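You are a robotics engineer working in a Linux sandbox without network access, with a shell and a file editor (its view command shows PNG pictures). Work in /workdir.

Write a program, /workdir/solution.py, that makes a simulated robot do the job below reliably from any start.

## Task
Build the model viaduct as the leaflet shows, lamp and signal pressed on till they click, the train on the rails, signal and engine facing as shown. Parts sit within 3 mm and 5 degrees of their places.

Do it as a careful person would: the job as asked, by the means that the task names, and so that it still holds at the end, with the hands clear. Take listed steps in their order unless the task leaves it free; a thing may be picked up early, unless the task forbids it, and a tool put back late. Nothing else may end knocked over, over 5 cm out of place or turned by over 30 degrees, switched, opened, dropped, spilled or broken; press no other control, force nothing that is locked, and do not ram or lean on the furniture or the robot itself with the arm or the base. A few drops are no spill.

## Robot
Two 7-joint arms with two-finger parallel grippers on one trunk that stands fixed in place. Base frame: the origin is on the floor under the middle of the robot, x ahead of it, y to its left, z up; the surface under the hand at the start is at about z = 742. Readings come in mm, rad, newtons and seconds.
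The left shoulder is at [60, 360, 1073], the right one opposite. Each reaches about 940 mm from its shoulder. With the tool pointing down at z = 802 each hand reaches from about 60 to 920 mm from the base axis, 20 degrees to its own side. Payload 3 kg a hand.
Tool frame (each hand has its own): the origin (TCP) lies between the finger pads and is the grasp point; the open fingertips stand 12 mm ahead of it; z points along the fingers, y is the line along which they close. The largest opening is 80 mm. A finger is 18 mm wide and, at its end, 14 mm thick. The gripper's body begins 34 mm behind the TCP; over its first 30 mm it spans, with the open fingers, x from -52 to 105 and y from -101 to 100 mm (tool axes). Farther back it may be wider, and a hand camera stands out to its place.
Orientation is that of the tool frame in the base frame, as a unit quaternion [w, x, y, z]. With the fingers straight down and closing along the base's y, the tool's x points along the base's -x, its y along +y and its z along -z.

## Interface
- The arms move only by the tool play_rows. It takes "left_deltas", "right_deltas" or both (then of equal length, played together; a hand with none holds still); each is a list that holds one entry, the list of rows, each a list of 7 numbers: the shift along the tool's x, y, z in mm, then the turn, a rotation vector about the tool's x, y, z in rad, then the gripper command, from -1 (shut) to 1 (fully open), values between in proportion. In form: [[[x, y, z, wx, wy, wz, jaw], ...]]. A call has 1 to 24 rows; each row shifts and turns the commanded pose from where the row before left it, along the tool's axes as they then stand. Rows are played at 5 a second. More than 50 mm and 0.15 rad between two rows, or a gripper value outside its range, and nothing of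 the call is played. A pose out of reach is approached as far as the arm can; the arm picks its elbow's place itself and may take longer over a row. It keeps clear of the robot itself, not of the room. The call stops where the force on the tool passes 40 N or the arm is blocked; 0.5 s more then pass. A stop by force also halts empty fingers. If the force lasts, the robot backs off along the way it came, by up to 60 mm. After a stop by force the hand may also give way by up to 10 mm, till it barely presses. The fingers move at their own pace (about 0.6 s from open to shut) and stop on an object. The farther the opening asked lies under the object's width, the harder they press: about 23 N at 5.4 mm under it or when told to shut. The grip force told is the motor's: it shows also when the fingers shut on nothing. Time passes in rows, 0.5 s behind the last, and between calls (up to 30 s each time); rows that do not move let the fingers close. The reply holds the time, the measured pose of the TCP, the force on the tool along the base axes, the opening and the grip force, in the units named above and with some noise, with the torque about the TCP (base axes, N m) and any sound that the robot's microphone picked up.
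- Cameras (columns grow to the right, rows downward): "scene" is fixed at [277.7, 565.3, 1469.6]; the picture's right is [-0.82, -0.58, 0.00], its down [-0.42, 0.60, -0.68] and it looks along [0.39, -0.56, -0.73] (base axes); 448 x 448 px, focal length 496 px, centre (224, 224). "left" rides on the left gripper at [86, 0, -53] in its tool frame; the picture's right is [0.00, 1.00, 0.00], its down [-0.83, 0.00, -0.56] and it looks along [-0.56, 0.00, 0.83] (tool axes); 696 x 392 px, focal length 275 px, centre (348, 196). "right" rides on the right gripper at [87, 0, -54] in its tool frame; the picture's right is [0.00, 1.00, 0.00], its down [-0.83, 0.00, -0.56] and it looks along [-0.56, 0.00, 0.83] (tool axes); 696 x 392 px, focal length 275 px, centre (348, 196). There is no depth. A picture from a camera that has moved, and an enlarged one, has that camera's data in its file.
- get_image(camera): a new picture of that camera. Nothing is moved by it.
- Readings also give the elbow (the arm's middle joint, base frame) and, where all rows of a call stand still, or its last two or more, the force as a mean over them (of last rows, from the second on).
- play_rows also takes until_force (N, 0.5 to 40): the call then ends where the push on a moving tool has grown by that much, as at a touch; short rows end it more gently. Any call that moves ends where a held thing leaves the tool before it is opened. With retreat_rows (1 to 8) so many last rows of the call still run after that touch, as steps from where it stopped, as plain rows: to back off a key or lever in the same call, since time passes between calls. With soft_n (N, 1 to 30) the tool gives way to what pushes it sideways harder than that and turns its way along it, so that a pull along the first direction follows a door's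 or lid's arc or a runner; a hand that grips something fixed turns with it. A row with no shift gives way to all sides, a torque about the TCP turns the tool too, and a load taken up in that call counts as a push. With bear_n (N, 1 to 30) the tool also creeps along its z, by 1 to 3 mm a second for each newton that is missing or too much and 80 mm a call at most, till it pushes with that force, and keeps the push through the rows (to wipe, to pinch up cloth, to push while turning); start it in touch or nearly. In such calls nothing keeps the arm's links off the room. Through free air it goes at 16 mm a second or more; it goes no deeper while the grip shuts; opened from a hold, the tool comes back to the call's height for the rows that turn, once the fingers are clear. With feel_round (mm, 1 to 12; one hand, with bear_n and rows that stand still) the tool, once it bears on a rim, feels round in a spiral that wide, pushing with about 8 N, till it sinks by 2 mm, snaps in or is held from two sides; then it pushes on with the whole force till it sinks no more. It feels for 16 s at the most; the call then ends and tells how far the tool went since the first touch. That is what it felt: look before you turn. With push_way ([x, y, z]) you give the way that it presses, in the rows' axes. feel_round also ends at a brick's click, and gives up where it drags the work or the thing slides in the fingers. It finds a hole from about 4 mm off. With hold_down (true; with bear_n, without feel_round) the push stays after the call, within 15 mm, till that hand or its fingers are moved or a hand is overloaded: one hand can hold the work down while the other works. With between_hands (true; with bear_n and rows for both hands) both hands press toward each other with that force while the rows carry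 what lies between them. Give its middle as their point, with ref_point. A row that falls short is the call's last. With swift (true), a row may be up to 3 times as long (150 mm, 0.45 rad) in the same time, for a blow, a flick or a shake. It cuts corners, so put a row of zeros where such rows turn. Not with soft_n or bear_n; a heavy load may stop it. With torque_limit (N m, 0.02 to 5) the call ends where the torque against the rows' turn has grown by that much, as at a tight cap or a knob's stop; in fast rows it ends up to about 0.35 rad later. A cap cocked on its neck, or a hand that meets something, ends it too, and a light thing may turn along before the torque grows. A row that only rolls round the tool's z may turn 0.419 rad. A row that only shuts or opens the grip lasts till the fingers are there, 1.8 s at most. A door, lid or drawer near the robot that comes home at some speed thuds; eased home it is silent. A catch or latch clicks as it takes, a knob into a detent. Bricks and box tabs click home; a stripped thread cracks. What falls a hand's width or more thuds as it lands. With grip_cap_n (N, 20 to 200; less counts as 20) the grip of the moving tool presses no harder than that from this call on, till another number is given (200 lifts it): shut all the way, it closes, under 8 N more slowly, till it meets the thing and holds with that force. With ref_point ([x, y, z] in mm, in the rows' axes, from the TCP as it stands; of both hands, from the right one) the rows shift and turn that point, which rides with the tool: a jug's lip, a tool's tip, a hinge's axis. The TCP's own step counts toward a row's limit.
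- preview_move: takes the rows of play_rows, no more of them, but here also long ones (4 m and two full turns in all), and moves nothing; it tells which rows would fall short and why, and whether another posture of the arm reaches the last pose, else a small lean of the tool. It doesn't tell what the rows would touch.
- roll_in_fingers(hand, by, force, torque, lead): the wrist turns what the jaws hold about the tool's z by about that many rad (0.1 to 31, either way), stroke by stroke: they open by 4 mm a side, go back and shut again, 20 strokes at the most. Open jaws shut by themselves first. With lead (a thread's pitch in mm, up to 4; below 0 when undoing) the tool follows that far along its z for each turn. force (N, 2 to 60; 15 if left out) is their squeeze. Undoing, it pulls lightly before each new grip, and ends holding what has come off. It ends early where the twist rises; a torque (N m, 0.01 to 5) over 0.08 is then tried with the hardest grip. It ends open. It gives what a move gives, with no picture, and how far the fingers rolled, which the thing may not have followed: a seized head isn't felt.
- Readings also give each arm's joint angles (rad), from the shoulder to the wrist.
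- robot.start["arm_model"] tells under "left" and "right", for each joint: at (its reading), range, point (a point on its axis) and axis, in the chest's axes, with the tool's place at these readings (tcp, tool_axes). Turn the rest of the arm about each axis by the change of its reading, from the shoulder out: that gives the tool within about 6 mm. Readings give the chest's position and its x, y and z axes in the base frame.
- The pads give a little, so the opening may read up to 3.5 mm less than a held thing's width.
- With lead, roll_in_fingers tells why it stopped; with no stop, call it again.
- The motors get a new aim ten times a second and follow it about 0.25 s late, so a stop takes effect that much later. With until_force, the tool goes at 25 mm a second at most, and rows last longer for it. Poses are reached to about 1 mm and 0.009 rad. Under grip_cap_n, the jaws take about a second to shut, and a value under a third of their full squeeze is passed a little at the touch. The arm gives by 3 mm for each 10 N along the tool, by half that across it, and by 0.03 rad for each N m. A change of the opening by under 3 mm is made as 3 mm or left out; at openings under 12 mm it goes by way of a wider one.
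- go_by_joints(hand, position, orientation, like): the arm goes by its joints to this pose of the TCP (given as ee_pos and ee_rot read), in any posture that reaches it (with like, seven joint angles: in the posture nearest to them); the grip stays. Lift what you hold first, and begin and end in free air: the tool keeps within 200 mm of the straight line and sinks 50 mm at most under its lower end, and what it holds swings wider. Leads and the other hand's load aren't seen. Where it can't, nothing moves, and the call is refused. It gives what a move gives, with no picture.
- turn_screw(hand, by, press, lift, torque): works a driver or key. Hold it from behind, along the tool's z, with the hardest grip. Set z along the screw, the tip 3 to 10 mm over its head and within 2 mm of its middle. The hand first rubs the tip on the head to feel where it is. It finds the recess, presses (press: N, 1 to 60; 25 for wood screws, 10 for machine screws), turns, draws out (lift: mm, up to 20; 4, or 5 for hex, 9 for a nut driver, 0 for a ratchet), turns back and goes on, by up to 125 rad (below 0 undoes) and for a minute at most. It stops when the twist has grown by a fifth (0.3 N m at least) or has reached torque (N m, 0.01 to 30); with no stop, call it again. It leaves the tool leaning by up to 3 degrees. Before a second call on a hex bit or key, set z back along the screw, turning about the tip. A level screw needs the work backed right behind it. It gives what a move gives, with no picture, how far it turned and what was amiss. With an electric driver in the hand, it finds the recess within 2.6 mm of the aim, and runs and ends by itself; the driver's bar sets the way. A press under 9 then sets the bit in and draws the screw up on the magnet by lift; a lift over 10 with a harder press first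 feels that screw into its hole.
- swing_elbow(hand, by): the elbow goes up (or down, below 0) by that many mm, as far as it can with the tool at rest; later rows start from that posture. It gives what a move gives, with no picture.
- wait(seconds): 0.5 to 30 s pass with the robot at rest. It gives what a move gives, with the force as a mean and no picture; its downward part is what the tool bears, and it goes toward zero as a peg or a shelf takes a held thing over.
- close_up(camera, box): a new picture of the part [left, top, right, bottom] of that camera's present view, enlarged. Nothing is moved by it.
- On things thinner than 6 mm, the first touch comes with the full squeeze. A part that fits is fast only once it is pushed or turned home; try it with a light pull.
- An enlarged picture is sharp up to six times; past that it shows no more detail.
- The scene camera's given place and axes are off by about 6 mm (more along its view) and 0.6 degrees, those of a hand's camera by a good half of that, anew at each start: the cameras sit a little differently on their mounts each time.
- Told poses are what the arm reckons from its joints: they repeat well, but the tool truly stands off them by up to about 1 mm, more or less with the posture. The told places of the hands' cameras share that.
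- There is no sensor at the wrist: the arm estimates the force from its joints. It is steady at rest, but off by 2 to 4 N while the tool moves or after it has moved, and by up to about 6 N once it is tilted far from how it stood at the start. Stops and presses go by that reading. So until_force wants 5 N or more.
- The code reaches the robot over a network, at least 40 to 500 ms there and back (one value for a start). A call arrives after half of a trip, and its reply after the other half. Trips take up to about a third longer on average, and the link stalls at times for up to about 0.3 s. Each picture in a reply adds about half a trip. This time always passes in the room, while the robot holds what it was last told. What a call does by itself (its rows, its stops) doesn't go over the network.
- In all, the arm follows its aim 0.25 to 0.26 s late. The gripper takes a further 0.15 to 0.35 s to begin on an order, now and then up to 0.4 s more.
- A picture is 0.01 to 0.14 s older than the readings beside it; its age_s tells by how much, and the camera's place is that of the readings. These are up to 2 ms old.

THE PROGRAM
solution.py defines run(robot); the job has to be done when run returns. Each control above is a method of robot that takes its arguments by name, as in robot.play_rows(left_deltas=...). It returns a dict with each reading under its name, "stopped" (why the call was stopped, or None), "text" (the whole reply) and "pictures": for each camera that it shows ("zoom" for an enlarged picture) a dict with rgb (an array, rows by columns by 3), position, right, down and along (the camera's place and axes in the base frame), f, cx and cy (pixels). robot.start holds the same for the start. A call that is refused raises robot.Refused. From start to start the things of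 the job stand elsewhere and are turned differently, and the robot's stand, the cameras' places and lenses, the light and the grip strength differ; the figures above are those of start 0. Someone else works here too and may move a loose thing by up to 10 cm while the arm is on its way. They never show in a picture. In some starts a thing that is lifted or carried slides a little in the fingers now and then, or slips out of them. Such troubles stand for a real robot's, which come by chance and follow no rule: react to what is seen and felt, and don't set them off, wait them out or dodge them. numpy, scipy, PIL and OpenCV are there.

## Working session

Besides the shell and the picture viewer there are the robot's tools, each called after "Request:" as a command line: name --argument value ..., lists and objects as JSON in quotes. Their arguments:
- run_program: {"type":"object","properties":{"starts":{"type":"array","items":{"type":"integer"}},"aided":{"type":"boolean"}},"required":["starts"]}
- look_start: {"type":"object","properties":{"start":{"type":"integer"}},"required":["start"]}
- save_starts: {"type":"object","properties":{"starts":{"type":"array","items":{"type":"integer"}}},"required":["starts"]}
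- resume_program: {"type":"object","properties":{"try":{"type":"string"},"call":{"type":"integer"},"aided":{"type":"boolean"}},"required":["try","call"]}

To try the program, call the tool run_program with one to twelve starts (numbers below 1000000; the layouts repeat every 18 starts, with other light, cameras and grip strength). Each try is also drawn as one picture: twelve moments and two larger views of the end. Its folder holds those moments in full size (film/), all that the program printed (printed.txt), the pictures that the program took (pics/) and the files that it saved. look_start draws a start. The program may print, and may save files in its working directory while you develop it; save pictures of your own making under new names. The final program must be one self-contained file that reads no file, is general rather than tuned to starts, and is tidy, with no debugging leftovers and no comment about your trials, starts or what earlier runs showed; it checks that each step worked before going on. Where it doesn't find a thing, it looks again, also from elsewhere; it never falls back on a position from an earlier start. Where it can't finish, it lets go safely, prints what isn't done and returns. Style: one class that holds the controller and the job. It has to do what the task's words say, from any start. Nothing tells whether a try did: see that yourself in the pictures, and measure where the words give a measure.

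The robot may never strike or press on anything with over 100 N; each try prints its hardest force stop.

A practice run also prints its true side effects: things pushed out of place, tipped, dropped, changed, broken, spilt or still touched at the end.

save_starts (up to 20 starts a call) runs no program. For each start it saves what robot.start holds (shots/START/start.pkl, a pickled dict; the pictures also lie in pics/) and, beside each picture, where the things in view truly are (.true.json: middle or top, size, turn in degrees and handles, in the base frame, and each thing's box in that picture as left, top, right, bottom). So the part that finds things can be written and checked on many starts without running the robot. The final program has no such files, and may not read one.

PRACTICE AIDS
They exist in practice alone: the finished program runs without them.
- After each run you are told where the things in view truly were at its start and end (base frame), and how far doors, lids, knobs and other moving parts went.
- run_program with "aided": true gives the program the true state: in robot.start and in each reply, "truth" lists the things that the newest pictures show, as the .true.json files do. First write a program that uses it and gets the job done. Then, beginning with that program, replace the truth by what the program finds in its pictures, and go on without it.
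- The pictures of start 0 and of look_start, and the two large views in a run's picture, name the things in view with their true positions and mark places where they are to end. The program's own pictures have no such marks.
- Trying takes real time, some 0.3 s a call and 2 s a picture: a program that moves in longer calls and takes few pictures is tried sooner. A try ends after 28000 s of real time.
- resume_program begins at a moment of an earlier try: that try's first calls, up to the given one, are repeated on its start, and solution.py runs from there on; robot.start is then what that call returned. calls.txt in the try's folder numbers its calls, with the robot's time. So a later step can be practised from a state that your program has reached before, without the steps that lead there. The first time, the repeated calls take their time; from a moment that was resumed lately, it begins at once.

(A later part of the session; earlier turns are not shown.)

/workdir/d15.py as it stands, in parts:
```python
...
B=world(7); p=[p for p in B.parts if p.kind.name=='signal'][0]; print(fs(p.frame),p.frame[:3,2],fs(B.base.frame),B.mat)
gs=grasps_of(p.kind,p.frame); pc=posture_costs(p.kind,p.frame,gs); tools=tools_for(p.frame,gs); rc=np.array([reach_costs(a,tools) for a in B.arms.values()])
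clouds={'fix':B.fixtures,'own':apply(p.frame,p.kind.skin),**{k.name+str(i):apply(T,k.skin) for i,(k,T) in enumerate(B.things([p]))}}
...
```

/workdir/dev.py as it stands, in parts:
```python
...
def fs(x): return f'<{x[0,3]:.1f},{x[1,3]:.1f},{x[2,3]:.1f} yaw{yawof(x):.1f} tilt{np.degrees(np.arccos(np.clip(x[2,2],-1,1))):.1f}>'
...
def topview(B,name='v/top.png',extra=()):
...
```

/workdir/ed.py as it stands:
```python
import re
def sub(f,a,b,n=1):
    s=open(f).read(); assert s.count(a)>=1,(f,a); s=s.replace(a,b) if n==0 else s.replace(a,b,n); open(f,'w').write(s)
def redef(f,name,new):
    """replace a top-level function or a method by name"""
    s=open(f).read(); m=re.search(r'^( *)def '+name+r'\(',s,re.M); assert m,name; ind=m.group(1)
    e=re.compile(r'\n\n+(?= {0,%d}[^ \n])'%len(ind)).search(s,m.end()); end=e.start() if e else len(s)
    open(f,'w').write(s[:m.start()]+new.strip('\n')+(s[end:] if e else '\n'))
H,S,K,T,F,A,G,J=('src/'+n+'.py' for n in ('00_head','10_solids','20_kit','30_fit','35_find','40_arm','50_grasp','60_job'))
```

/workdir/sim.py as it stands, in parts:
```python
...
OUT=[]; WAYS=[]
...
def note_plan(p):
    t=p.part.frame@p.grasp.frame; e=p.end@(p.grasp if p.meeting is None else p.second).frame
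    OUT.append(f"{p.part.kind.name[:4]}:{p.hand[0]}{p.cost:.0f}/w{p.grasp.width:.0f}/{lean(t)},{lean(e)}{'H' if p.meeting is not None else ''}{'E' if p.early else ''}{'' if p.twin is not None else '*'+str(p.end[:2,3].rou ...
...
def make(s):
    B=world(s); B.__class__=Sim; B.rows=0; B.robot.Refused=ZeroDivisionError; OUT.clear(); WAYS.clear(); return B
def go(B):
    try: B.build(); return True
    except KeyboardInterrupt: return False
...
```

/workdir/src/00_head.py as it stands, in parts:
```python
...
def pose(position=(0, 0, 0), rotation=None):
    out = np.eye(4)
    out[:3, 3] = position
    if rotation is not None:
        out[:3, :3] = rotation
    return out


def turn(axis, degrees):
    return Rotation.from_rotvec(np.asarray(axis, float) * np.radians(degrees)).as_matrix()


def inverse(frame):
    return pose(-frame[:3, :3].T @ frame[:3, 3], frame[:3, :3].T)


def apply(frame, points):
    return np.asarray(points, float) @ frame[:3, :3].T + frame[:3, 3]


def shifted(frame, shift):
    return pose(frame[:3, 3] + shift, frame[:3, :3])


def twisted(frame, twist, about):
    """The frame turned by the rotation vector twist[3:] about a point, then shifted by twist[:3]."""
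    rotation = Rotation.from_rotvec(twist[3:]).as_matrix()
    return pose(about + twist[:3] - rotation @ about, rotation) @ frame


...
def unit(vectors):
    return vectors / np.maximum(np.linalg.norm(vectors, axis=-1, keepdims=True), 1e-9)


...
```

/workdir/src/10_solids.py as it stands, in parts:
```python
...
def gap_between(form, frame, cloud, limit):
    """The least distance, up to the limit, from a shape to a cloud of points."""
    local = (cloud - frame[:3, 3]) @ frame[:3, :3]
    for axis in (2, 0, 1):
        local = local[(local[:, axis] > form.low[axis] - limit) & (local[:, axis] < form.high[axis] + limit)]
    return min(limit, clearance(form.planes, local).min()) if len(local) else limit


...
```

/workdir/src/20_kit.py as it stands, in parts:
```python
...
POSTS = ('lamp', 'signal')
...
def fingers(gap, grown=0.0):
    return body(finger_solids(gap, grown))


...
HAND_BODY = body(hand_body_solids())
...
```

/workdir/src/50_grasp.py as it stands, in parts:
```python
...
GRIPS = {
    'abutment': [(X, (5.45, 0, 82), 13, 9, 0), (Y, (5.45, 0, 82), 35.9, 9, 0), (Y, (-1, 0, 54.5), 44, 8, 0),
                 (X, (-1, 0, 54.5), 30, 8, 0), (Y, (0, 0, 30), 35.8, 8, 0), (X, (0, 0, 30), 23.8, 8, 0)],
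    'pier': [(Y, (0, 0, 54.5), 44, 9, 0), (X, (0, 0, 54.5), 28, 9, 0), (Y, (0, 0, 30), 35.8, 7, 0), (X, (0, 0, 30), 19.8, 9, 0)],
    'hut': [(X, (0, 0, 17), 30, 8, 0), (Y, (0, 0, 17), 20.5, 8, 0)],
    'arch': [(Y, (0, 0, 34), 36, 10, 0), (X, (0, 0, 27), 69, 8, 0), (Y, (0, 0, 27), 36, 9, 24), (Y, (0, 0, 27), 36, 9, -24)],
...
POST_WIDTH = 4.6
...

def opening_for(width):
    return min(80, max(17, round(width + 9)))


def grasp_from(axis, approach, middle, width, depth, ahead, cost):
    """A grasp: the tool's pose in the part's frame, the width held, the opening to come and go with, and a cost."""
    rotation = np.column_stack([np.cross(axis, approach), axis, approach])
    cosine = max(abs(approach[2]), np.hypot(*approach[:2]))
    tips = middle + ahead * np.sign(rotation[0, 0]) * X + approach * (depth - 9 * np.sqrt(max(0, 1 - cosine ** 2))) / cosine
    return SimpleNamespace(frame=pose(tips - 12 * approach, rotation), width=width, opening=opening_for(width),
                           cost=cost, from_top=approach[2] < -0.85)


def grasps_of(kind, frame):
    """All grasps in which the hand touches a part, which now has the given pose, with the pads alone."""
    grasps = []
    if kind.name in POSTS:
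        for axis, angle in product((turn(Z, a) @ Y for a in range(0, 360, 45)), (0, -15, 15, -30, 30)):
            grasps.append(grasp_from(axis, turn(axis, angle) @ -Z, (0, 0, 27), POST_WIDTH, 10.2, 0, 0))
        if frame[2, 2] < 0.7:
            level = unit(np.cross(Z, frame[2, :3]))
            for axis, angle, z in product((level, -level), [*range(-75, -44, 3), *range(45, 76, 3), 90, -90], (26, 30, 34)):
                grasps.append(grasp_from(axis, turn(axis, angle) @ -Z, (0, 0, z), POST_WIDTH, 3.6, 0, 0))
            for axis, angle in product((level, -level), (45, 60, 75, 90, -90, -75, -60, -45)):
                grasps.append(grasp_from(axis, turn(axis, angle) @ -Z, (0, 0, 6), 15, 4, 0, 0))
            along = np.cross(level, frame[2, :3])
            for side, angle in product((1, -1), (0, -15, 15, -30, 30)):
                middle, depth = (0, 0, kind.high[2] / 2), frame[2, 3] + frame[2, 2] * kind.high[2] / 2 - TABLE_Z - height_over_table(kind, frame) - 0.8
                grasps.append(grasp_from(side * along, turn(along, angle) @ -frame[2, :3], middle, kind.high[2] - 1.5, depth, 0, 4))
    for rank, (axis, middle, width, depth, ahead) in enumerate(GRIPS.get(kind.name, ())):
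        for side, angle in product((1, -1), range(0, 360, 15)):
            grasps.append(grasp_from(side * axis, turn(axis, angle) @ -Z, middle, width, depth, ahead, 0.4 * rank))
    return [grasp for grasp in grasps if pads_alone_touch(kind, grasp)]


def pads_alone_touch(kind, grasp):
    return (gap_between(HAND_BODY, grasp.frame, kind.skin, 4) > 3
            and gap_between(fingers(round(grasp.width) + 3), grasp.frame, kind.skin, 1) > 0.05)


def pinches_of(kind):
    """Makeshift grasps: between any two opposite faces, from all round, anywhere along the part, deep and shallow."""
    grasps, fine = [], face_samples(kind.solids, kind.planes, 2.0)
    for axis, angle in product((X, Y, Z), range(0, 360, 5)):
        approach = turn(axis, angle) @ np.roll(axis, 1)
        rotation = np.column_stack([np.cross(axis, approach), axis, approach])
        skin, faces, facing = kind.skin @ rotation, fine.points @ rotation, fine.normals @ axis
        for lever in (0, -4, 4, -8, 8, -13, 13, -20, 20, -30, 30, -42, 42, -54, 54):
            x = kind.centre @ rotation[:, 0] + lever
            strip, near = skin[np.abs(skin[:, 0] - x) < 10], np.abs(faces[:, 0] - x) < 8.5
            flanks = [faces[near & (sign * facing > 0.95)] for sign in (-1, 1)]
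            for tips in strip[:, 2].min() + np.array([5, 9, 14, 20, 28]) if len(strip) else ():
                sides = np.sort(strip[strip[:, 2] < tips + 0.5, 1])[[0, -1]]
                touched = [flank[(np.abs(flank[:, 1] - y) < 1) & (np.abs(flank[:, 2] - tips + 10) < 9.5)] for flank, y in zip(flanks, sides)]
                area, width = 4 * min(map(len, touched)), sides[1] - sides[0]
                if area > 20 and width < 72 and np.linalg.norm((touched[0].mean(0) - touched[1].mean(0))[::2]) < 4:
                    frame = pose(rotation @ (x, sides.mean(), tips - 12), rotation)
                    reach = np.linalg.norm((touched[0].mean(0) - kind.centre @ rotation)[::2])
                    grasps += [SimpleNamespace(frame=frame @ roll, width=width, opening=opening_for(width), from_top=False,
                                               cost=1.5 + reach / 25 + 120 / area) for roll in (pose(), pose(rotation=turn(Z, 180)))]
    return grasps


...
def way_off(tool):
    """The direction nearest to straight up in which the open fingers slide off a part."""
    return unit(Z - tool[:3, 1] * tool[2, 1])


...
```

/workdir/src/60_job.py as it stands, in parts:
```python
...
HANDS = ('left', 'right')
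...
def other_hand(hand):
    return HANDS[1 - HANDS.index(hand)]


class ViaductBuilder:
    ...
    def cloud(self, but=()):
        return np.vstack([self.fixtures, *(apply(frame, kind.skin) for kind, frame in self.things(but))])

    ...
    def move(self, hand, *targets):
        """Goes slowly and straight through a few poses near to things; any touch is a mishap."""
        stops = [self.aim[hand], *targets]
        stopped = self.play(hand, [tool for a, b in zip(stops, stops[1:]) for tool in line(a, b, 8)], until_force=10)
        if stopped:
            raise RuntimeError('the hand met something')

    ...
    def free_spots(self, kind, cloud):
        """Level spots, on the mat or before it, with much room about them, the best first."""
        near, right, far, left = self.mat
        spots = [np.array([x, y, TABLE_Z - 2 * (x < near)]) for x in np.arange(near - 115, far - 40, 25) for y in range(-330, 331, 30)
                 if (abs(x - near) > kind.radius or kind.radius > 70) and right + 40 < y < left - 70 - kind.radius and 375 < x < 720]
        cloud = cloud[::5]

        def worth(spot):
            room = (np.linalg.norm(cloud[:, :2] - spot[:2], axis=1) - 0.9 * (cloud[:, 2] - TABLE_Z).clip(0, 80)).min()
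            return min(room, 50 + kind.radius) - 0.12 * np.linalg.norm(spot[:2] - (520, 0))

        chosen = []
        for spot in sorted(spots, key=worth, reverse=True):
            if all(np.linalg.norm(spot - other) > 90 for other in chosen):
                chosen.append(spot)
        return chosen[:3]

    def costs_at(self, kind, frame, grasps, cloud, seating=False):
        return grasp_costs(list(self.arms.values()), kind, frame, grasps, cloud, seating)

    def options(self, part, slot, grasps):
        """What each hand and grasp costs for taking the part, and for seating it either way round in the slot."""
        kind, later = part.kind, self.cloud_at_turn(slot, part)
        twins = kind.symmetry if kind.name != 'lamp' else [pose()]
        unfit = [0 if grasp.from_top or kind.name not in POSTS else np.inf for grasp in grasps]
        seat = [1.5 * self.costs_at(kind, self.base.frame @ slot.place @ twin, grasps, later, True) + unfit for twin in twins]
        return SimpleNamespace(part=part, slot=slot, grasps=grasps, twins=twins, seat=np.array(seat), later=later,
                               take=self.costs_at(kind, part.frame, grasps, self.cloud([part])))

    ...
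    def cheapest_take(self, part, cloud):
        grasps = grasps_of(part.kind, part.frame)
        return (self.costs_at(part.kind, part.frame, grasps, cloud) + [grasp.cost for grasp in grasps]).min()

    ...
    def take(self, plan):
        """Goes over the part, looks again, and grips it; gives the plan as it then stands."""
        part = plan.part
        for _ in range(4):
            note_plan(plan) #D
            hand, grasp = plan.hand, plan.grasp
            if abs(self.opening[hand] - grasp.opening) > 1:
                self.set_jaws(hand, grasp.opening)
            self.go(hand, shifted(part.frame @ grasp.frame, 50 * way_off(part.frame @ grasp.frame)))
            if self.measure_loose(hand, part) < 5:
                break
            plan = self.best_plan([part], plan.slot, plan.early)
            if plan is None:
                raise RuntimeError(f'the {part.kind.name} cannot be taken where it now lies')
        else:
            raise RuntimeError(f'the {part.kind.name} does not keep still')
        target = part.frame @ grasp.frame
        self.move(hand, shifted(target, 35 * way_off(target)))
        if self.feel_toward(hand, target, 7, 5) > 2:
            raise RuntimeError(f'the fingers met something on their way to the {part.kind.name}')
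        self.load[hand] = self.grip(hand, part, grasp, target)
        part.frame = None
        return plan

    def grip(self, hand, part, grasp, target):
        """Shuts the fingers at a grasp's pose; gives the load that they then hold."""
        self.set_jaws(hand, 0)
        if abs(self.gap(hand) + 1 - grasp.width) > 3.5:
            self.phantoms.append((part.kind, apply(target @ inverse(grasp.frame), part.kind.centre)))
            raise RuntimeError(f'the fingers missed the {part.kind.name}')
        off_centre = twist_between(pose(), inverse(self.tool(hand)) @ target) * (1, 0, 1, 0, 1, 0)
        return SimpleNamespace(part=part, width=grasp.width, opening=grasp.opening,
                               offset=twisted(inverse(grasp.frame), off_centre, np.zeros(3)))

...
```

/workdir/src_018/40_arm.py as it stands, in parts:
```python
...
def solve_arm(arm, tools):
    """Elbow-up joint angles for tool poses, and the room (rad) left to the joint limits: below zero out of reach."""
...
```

```bash
cd /workdir; python - <<'E'
from ed import *
redef(G,'grasp_from','''
def make_grasp(frame, width, cost, from_top=False):
    """A grasp: the tool's pose in the part's frame, the width held, the opening to come and go with, and a cost.

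    'taking' is the tool's pose before the fingers shut; it differs where they are to turn the part as they do.
    """
    return SimpleNamespace(frame=frame, taking=frame, width=width, opening=min(80, max(17, round(width + 9))),
                           cost=cost, from_top=from_top)


def grasp_from(axis, angle, middle, width, depth, ahead=0, cost=0.0):
    """The grasp that closes along an axis and comes from an angle about it off the part's top."""
    approach = turn(axis, angle) @ -Z
    rotation = np.column_stack([np.cross(axis, approach), axis, approach])
    cosine = max(abs(approach[2]), np.hypot(*approach[:2]))
    tips = middle + ahead * np.sign(rotation[0, 0]) * X + approach * (depth - 9 * np.sqrt(max(0, 1 - cosine ** 2))) / cosine
    return make_grasp(pose(tips - 12 * approach, rotation), width, cost, approach[2] < -0.85)
''')
redef(G,'grasps_of','''
def grasps_of(kind, frame):
    """The usual grasps of a part, which now has the given pose, in which the hand touches it with the pads alone."""
    grasps = [grasp_from(side * axis, side * angle, middle, width, depth, ahead, 0.4 * rank)
              for rank, (axis, middle, width, depth, ahead) in enumerate(GRIPS.get(kind.name, ()))
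              for side in (1, -1) for angle in range(0, 360, 15)]
    if kind.name in POSTS:
        grasps += [grasp_from(turn(Z, heading) @ Y, angle, 27 * Z, POST_WIDTH, 10.2)
                   for heading in range(0, 360, 45) for angle in (0, -15, 15, -30, 30)]
        if frame[2, 2] < 0.7:
            grasps += grasps_of_lying_post(frame[2, :3])
    return [grasp for grasp in grasps if gap_between(HAND_BODY, grasp.frame, kind.skin, 4) > 3
            and gap_between(fingers(round(grasp.width) + 3), grasp.frame, kind.skin, 1) > 0.05]


def grasps_of_lying_post(up):
    """By the shaft, by the foot, and askew by the shaft so that the post swings round between the pads."""
    grasps = []
    for axis in unit(np.cross(Z, up)) * [[1], [-1]]:
        grasps += [grasp_from(axis, side * angle, z * Z, POST_WIDTH, 3.6)
                   for side in (1, -1) for angle in (*range(45, 76, 3), 90) for z in (26, 30, 34)]
        grasps += [grasp_from(axis, side * angle, 6 * Z, 15, 4) for side in (1, -1) for angle in (45, 60, 75, 90)]
        for side, angle, skew in product((1, -1), (60, 70, 80), (-60, -45, -30, 30, 45, 60)):
            grasp = grasp_from(axis, side * angle, 29 * Z, POST_WIDTH, 3.6, cost=2 + abs(skew) / 12)
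            grasp.taking = twisted(grasp.frame, np.r_[0, 0, 0, np.radians(skew) * up], 29 * Z)
            grasp.opening = round(24 + 0.6 * abs(skew))
            grasps.append(grasp)
    return grasps
''')
s=open(G).read()
import re
a=s.index('def pads_alone_touch'); b=s.index('def pinches_of'); s=s[:a]+s[b:]
a=s.index('def opening_for'); b=s.index('def make_grasp'); s=s[:a]+s[b:]
open(G,'w').write(s)
sub(G,'''                    grasps += [SimpleNamespace(frame=frame @ roll, width=width, opening=opening_for(width), from_top=False,
                                               cost=1.5 + reach / 25 + 120 / area) for roll in (pose(), pose(rotation=turn(Z, 180)))]
''','''                    grasps += [make_grasp(tool, width, 1.5 + reach / 25 + 120 / area) for tool in (frame, frame * (-1, -1, 1, 1))]
''')
sub(J,'''    def options(self''','''    def take_costs(self, part, grasps, cloud):
        return self.costs_at(part.kind, part.frame, [SimpleNamespace(frame=grasp.taking, opening=grasp.opening) for grasp in grasps], cloud)

    def options(self''')
sub(J,"take=self.costs_at(kind, part.frame, grasps, self.cloud([part])))","take=self.take_costs(part, grasps, self.cloud([part])))")
sub(J,"return (self.costs_at(part.kind, part.frame, grasps, cloud) + [","return (self.take_costs(part, grasps, cloud) + [")
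sub(J,"self.go(hand, shifted(part.frame @ grasp.frame, 50 * way_off(part.frame @ grasp.frame)))","self.go(hand, shifted(part.frame @ grasp.taking, 50 * way_off(part.frame @ grasp.taking)))")
sub(J,"        target = part.frame @ grasp.frame\n        self.move(hand, shifted(target, 35","        target = part.frame @ grasp.taking\n        self.move(hand, shifted(target, 35")
sub(J,"apply(target @ inverse(grasp.frame), part.kind.centre)","apply(target @ inverse(grasp.taking), part.kind.centre)")
E
sed -i 's/t=p.part.frame@p.grasp.frame; e=/t=p.part.frame@p.grasp.taking; e=/; s/{'"'"'H'"'"' if p.meeting/{'"'"'S'"'"' if p.grasp.taking is not p.grasp.frame else '"'"''"'"'}{'"'"'H'"'"' if p.meeting/' sim.py
export OMP_NUM_THREADS=1 OPENBLAS_NUM_THREADS=1; python sim.py 7 0 1 2 3 4 > o1.txt 2>&1 & python sim.py 5 6 8 9 11 12 > o2.txt 2>&1; wait; cat o1.txt o2.txt
```

```text
7 False 51s rows 1556 mingap 7.4 meanh 71 deck:l9/w58/0,0E*[454   0] sign:l48/w5/26,26SE*[445  94] abut:l0/w13/0,0 abut:l0/w13/0,0 pier:l0/w44/1,0 pier:l0/w44/1,0 hut:r3/w30/15,15 arch:l0/w36/0,0 arch:l0/w36/1,0 arch:r0/w36/2,0 deck:r0/w58/0,0 trac:r5/w24/0,0 para:r4/w8/1,0 para:r4/w8/1,0 lamp:r26/w5/34,60S*[529   0] lamp:l2/w5/15,15 !!there is no clear way for the hand!!
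0 True 44s rows 2251 mingap 5.9 meanh 48 deck:l9/w58/0,0E*[379 -30] wago:r12/w44/15,15E*[ 379 -240] abut:l0/w13/0,0 abut:l0/w13/0,0 pier:l0/w44/0,0 pier:l10/w28/1,0*[529 -30] pier:l0/w44/0,0 hut:l4/w30/15,15 arch:r0/w36/2,0 arch:l0/w36/0,0 arch:l0/w36/4,0 deck:r0/w58/0,0 trac:l4/w24/0,0 para:r4/w8/1,0 para:r4/w8/1,0 lamp:r25/w5/34,60S*[429   0] lamp:r2/w5/15,15 sign:r26/w5/29,66*[433   0] sign:l2/w5/15,15 wago:l0/w24/0,0 engi:r3/w24/16,15
1 True 43s rows 2171 mingap 2.3 meanh 42 sign:l30/w5/29,66E*[ 382 -212] abut:l0/w13/0,0 abut:l0/w13/0,0 pier:l0/w44/1,0 pier:r1/w44/14,15 hut:l12/w20/1,0*[704 150] hut:l3/w30/15,15 arch:r0/w36/1,0 arch:l0/w36/1,0 arch:r0/w36/2,0 deck:l1/w58/1,0 trac:r4/w24/0,0 para:r4/w8/3,0 para:r4/w8/3,0 lamp:r29/w5/4,4*[424 -24] lamp:l20/w5/31,63*[429   0] lamp:l2/w5/15,15 sign:l2/w5/15,15 wago:r0/w24/1,0 engi:r0/w24/1,0
2 True 58s rows 2407 mingap 2.2 meanh 41 engi:r11/w54/15,15E*[452   0] abut:l0/w13/1,0 abut:l9/w36/45,45 pier:l4/w44/16,15 pier:l4/w44/31,30 hut:l3/w30/16,15 arch:r0/w36/2,0 arch:l2/w36/14,15 arch:l1/w36/0,0 deck:l0/w58/1,0 trac:r4/w24/0,0 para:r4/w8/2,0 para:r4/w8/2,0 lamp:r29/w15/4,4*[517 -98] lamp:r20/w5/31,63*[ 527 -120] lamp:l2/w5/15,15 sign:r36/w15/5,5*[ 550 -136] sign:l27/w5/29,66*[ 524 -118] sign:r2/w5/15,15 wago:r1/w24/0,0 engi:r0/w24/0,0
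3 True 46s rows 2082 mingap 2.2 meanh 44 abut:l0/w13/0,0 abut:l1/w13/15,15 pier:r0/w44/0,0 pier:l0/w44/1,0 hut:l4/w30/15,15 arch:r0/w36/0,0 arch:l0/w36/0,0 arch:l0/w36/0,0 deck:l0/w58/0,0 trac:l4/w24/0,0 para:r4/w8/1,0 para:r4/w8/1,0 lamp:r29/w15/5,5*[426 -24] lamp:l20/w5/32,63*[429   0] lamp:l2/w5/15,15 sign:r36/w15/6,6*[ 507 -118] sign:l27/w5/30,66*[433   0] sign:l2/w5/15,15 wago:r0/w24/1,0 engi:r2/w24/16,15
4 True 41s rows 2122 mingap 7.2 meanh 45 deck:l10/w58/15,15E*[379  90] lamp:l28/w15/1,1E*[381 -96] abut:l0/w13/0,0 abut:l0/w13/0,0 pier:l0/w44/0,0 pier:l0/w44/1,0 hut:l3/w30/15,15 arch:l0/w36/0,0 arch:l0/w36/0,0 arch:l1/w36/0,0 deck:r0/w58/0,0 trac:l4/w24/1,0 para:r4/w8/2,0 para:l4/w8/2,0 lamp:r19/w5/31,60*[429   0] lamp:l2/w5/15,15 sign:r27/w5/30,66*[433   0] sign:l2/w5/15,15 wago:r0/w24/1,0 engi:r0/w24/1,0
5 True 53s rows 2202 mingap 6.0 meanh 43 deck:l13/w58/0,0E*[379 -30] sign:l46/w5/16,16SE*[ 360 -260] abut:l0/w13/0,0 abut:l0/w13/1,0 pier:l0/w44/1,0 pier:l1/w44/15,15 hut:l3/w30/15,15 arch:r0/w36/2,0 arch:l0/w36/1,0 arch:r0/w36/2,0 deck:l0/w58/0,0 trac:r4/w24/0,0 para:r4/w8/1,0 para:l4/w8/1,0 lamp:r30/w15/4,4*[425 -24] lamp:l20/w5/31,63*[429   0] lamp:l2/w5/15,15 sign:l27/w5/30,66*[433   0] sign:l2/w5/15,15 wago:r0/w24/0,0 engi:r2/w54/15,15
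6 True 47s rows 2226 mingap 2.3 meanh 42 abut:l0/w13/0,0 abut:l4/w13/30,30 pier:l0/w44/1,0 pier:r1/w44/1,0 hut:l3/w30/15,15 arch:r0/w36/2,0 arch:r0/w36/5,0 arch:l0/w36/1,0 deck:l0/w58/1,0 trac:r4/w24/1,0 para:r4/w8/2,0 para:r8/w8/30,30 lamp:r27/w5/34,60S*[479   0] lamp:r2/w5/15,15 sign:r36/w5/6,6*[430 -77] sign:r27/w5/30,66*[476  -2] sign:r2/w5/15,15 wago:l0/w24/1,0 engi:r1/w24/0,0
8 True 48s rows 2094 mingap 5.9 meanh 47 deck:r10/w58/15,15E*[404 -60] sign:r46/w5/15,15SE*[ 467 -245] abut:l0/w13/1,0 abut:r1/w13/1,0 pier:l0/w44/0,0 pier:l0/w44/0,0 hut:l3/w30/15,15 arch:r0/w36/3,0 arch:l1/w36/0,0 arch:l0/w36/1,0 deck:l0/w58/0,0 trac:r4/w24/0,0 para:r4/w8/0,0 para:r4/w8/1,0 lamp:r22/w5/32,63*[479   0] lamp:l2/w5/15,15 sign:r27/w5/29,66*[483   0] sign:r2/w5/15,15 wago:r1/w44/1,0 engi:r3/w24/16,15
9 False 60s rows 1921 mingap 6.0 meanh 37 deck:r10/w58/1,0E*[452 -90] engi:r11/w54/16,15E*[452  30] abut:l0/w13/0,0 abut:l9/w36/45,45 pier:l0/w44/0,0 pier:l1/w44/14,15 hut:l3/w30/11,15 arch:r0/w36/1,0 arch:r0/w36/1,0 arch:l1/w36/1,0 deck:l1/w58/0,0 trac:r4/w24/0,0 para:r4/w8/1,0 para:r4/w8/1,0 lamp:r22/w5/31,63*[527 -90] lamp:l2/w5/15,15 wago:r9/w24/1,0E*[527 -90] !!there is no way to take the signal to its place!!
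11 True 36s rows 1997 mingap 4.3 meanh 43 deck:r9/w58/1,0E*[404  90] abut:l0/w13/0,0 abut:l0/w13/1,0 pier:l0/w44/0,0 pier:l0/w44/1,0 hut:r3/w30/16,15 arch:l0/w36/0,0 arch:l0/w36/1,0 arch:l0/w36/2,0 deck:l0/w58/0,0 trac:r4/w24/1,0 para:l4/w8/1,0 para:r4/w8/2,0 lamp:l24/w5/33,60S*[479   0] lamp:l2/w5/15,15 sign:r27/w5/30,66*[483   0] sign:r2/w5/15,15 wago:r1/w44/1,0 engi:r2/w54/3,0
12 False 52s rows 1680 mingap 6.0 meanh 53 deck:r9/w58/1,0E*[452   0] sign:l45/w5/16,16SE*[ 425 -185] abut:l0/w13/1,0 abut:r17/w44/46,45*[451 150] abut:r0/w13/0,0 pier:l0/w44/0,0 pier:l0/w44/0,0 hut:l3/w30/14,15 arch:l0/w36/0,0 arch:l0/w36/1,0 arch:l0/w36/1,0 deck:l0/w58/0,0 trac:r4/w24/0,0 para:r4/w8/1,0 para:r4/w8/2,0 lamp:r26/w5/34,60S*[527   0] lamp:l2/w5/15,15 !!there is no clear way for the hand!!
```

```bash
cd /workdir; cat > d16.py <<'E'
from sim import *
import sim,traceback
def note(*a):
    if a[0]=='MISHAP': traceback.print_exception(a[1],limit=-4); raise KeyboardInterrupt
dev.note=note
s=int(sys.argv[1]); B=make(s); go(B); print(OUT[-3:])
for h in HANDS: print(h,fs(B.aim[h]),B.opening[h],solve_arm(B.arms[h],[B.aim[h]])[:2])
topview(B,f'v/top{s}.png')
print([(w[0],w[1],round(w[3]),round(w[4])) for w in WAYS])
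E
export OMP_NUM_THREADS=1 OPENBLAS_NUM_THREADS=1; python d16.py 7 > o1.txt 2>&1 & python d16.py 9 > o2.txt 2>&1; wait; cat o1.txt o2.txt
```

```text
Traceback (most recent call last):
  File "/workdir/src/60_job.py", line 576, in take
    self.go(hand, shifted(part.frame @ grasp.taking, 50 * way_off(part.frame @ grasp.taking)))
    ~~~~~~~^^^^^^^^^^^^^^^^^^^^^^^^^^^^^^^^^^^^^^^^^^^^^^^^^^^^^^^^^^^^^^^^^^^^^^^^^^^^^^^^^^^
  File "/workdir/src/60_job.py", line 167, in go
    self.park(other_hand(hand))
    ~~~~~~~~~^^^^^^^^^^^^^^^^^^
  File "/workdir/src/60_job.py", line 206, in park
    self.travel(hand, target)
    ~~~~~~~~~~~^^^^^^^^^^^^^^
  File "/workdir/src/60_job.py", line 176, in travel
    raise RuntimeError('there is no clear way for the hand')
RuntimeError: there is no clear way for the hand
['para:r4/w8/1,0', 'lamp:r26/w5/34,60S*[529   0]', 'lamp:l2/w5/15,15']
left <380.0,480.0,1060.0 yaw-180.0 tilt180.0> 17 (array([[-0.36, -0.64,  0.  ,  2.71, -0.  ,  1.08, -0.36]]), array([0.33]))
right <517.7,-0.0,820.5 yaw0.1 tilt120.0> 66 (array([[ 0.85,  0.5 , -0.06,  2.22, -2.08,  0.77, -0.41]]), array([0.78]))
[('deck', 17, 28, 40), ('signal', 27, 27, 35), ('abutment', 22, 23, 39), ('abutment', 38, 34, 60), ('pier', 26, 37, 57), ('pier', 35, 27, 56), ('hut', 25, 61, 84), ('hut', 15, 83, 107), ('arch', 33, 30, 125), ('arch', 29, 47, 125), ('arch', 20, 44, 127), ('deck', 17, 72, 128), ('track', 27, 65, 139), ('parapet', 30, 54, 139), ('parapet', 28, 47, 139), ('lamp', 63, 242, 309)]
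Traceback (most recent call last):
  File "/workdir/src/60_job.py", line 797, in build
    self.advance(self.slots[number])
    ~~~~~~~~~~~~^^^^^^^^^^^^^^^^^^^^
  File "/workdir/src/60_job.py", line 731, in advance
    plan = self.take(self.next_move(slot))
                     ~~~~~~~~~~~~~~^^^^^^
  File "/workdir/src/60_job.py", line 563, in next_move
    raise RuntimeError(f'there is no way to take the {slot.kind.name} to its place')
RuntimeError: there is no way to take the signal to its place
['lamp:r22/w5/31,63*[527 -90]', 'lamp:l2/w5/15,15', 'wago:r9/w24/1,0E*[527 -90]']
left <380.0,480.0,1060.0 yaw-180.0 tilt180.0> 17 (array([[-0.36, -0.64, -0.  ,  2.71,  0.  ,  1.08, -0.36]]), array([0.33]))
right <527.0,-90.0,810.0 yaw0.0 tilt180.0> 57 (array([[ 0.52,  0.43, -0.  ,  2.25, -0.  ,  0.46, -2.62]]), array([0.79]))
[('deck', 17, 29, 40), ('engine', 33, 24, 32), ('abutment', 25, 42, 78), ('abutment', 83, 41, 77), ('pier', 28, 38, 57), ('pier', 26, 28, 39), ('hut', 32, 19, 39), ('hut', 17, 92, 122), ('arch', 30, 32, 125), ('arch', 31, 34, 125), ('arch', 32, 39, 127), ('deck', 24, 68, 128), ('track', 45, 42, 139), ('parapet', 43, 44, 139), ('parapet', 36, 40, 139), ('lamp', 49, 25, 43), ('lamp', 54, 30, 143), ('wagon', 35, 21, 43)]
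```

View /workdir/v/top9.png

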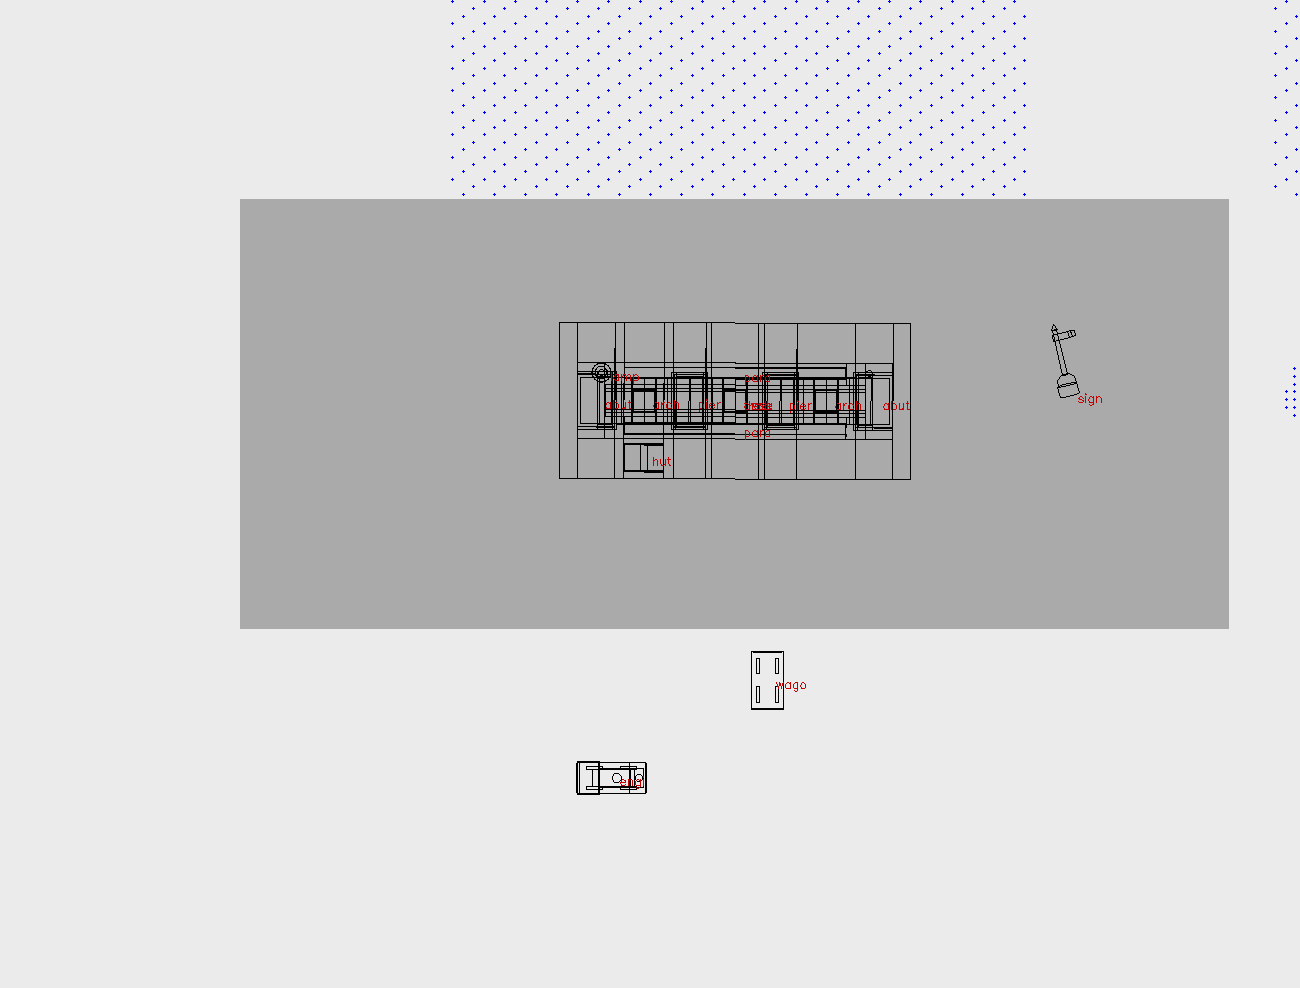

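```bash
cd /workdir; python - <<'E'
from ed import *
sub(G,"cost=2 + abs(skew) / 12","cost=9 + abs(skew) / 12")
sub(J,"return chosen[:3]","return chosen[:6]")
s=open('sim.py').read()
s=s.replace("def note(*a):","""    for k,(T,h) in enumerate(((t,p.hand),(e,p.hand if p.meeting is None else other_hand(p.hand)))):
        q=solve_arm(CUR[0].arms[h],[T])[0][0]
        if abs(q[4])>1.2 or q[5]<.35: OUT.append(f'<{k}:{q[4]:.1f},{q[5]:.1f}>')
CUR=[None]
def note(*a):""").replace("B.rows=0;","B.rows=0; CUR[0]=B;")
open('sim.py','w').write(s)
E
python -c "
import pickle;st=pickle.load(open('/workdir/shots/0/start.pkl','rb'));print(st['arm_model']['left']['range'])"
export OMP_NUM_THREADS=1 OPENBLAS_NUM_THREADS=1; python sim.py 7 9 12 13 14  > o1.txt 2>&1 & python sim.py 15 16 17 2 10 > o2.txt 2>&1; wait; cat o1.txt o2.txt | sed -E 's/ [a-z]+:[lr][0-9]\/w[0-9]+\/[0-9]+,[0-9]+( |$)/ /g; s/ [a-z]+:[lr][0-9]\/w[0-9]+\/[0-9]+,[0-9]+( |$)/ /g'
```

```text
[[-2.86234, 2.86234], [-1.72788, 1.72788], [-2.86234, 2.86234], [0.10472, 3.03687], [-2.86234, 2.86234], [-0.57596, 3.12414], [-3.64774, 2.07694]]
7 True 65s rows 2141 mingap 7.6 meanh 41 deck:l9/w58/0,0E*[454   0] <1:0.0,0.3> sign:l55/w5/26,26SE*[ 445 -326] pier:l0/w44/1,0 arch:r0/w36/2,0 para:r4/w8/1,0 lamp:r30/w15/4,4*[530  24] lamp:r20/w5/31,63*[529   0] <0:1.4,0.4> <1:1.8,0.9> sign:l27/w5/30,66*[527   3] <1:-1.5,1.1> 
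9 False 81s rows 1921 mingap 6.0 meanh 37 deck:r10/w58/1,0E*[452 -90] <1:-0.0,0.3> engi:r11/w54/16,15E*[452  30] pier:l1/w44/14,15 arch:l1/w36/1,0 para:r4/w8/1,0 lamp:r22/w5/31,63*[527 -90] <1:1.6,1.0> wago:r9/w24/1,0E*[527 -90] !!there is no way to take the signal to its place!!
12 True 71s rows 2222 mingap 6.0 meanh 41 deck:r9/w58/1,0E*[452   0] sign:l52/w5/16,16SE*[ 425 -185] abut:r17/w44/46,45*[451 150] hut:l3/w30/14,15 <1:-0.3,0.3> deck:l0/w58/0,0 <0:0.0,0.3> lamp:r29/w5/4,4*[534 -23] lamp:l20/w5/31,63*[527   0] <0:1.7,0.3> <1:-2.1,0.9> <0:0.1,0.1> sign:l27/w5/30,66*[525   3] <1:-1.5,1.1> 
13 True 51s rows 2249 mingap 5.9 meanh 42 deck:r9/w58/0,0E*[379  60] <1:0.0,0.3> engi:l10/w24/1,0E*[ 404 -180] pier:l0/w44/1,0 <1:-0.4,0.1> <0:0.0,0.2> arch:l10/w36/30,30 <0:-1.5,0.4> <0:0.0,0.1> <0:-0.0,0.2> lamp:r29/w15/4,4*[434 -24] lamp:l20/w5/31,63*[429   0] <0:2.0,0.3> <1:-2.0,1.0> <0:-0.9,0.2> sign:r27/w5/30,66*[433   0] <0:-0.8,0.2> 
14 False 79s rows 1768 mingap 6.0 meanh 43 deck:r9/w58/0,0E*[454 -90] <1:0.0,0.3> <0:1.1,0.2> arch:r0/w36/0,0 <0:1.2,0.2> <0:0.0,0.3> <0:-0.0,0.3> lamp:r21/w5/31,63*[529   0] <0:0.6,0.3> wago:r9/w24/1,0E*[529   0] !!there is no way to take the signal to its place!!
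15 True 76s rows 2329 mingap 2.2 meanh 39 sign:r53/w5/15,15SE*[ 474 -320] <1:-1.7,0.2> pier:l0/w44/0,0 hut:l13/w20/15,15*[429   0] <1:-0.9,0.1> arch:l10/w69/1,0*[429  60] <1:0.0,0.3> <0:-0.0,0.2> lamp:r30/w5/4,4*[476 -24] lamp:l20/w5/31,63*[479   0] <0:1.4,0.4> <1:-1.4,1.1> sign:l27/w5/29,66*[477   3] <0:-0.6,0.2> <1:-1.4,1.1> 
16 True 93s rows 2316 mingap 2.4 meanh 43 deck:l9/w58/0,0E*[379 -60] <1:-0.0,0.3> lamp:r48/w5/24,24SE*[ 387 -287] sign:r37/w15/6,6E*[ 430 -302] <1:0.7,0.1> engi:r10/w54/1,0E*[379 120] pier:l3/w44/1,0 <0:-0.0,0.3> <1:-0.4,0.3> <0:-0.0,0.2> <0:-0.0,0.3> <0:0.0,0.2> <0:0.0,0.3> lamp:l20/w5/31,63*[429 -30] sign:r27/w5/30,66*[426 -32] <1:1.3,1.2> 
17 False 53s rows 1568 mingap 5.6 meanh 41 pier:l0/w44/1,0 arch:l0/w36/1,0 <0:-0.0,0.2> <0:0.0,0.2> <0:0.0,0.3> para:r16/w8/35,35 lamp:r29/w5/4,4*[491  41] lamp:r20/w5/31,63*[506  60] <1:-2.0,0.9> <0:-0.7,0.1> !!there is no clear way for the hand!!
2 True 71s rows 2365 mingap 2.2 meanh 41 engi:r11/w54/15,15E*[452   0] <0:-1.1,0.1> arch:r0/w36/2,0 trac:r4/w24/0,0 lamp:r29/w15/4,4*[517 -98] <1:0.2,0.3> lamp:r20/w5/31,63*[ 527 -120] <1:1.6,1.0> sign:r36/w15/5,5*[ 504 -224] <1:0.2,0.3> sign:r27/w5/29,66*[ 523 -120] <1:1.6,1.1> 
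10 True 97s rows 2508 mingap 2.3 meanh 41 pier:l9/w44/0,0*[479   0] pier:l10/w44/0,0*[479   0] hut:l16/w30/1,0*[504   0] arch:l8/w36/30,30 para:r4/w8/1,0 lamp:r29/w5/4,4*[508  12] lamp:l20/w5/31,63*[529   0] sign:r28/w5/30,66*[531   3] <0:-1.1,0.3> <1:-1.4,1.1> <0:0.4,0.1> 
```

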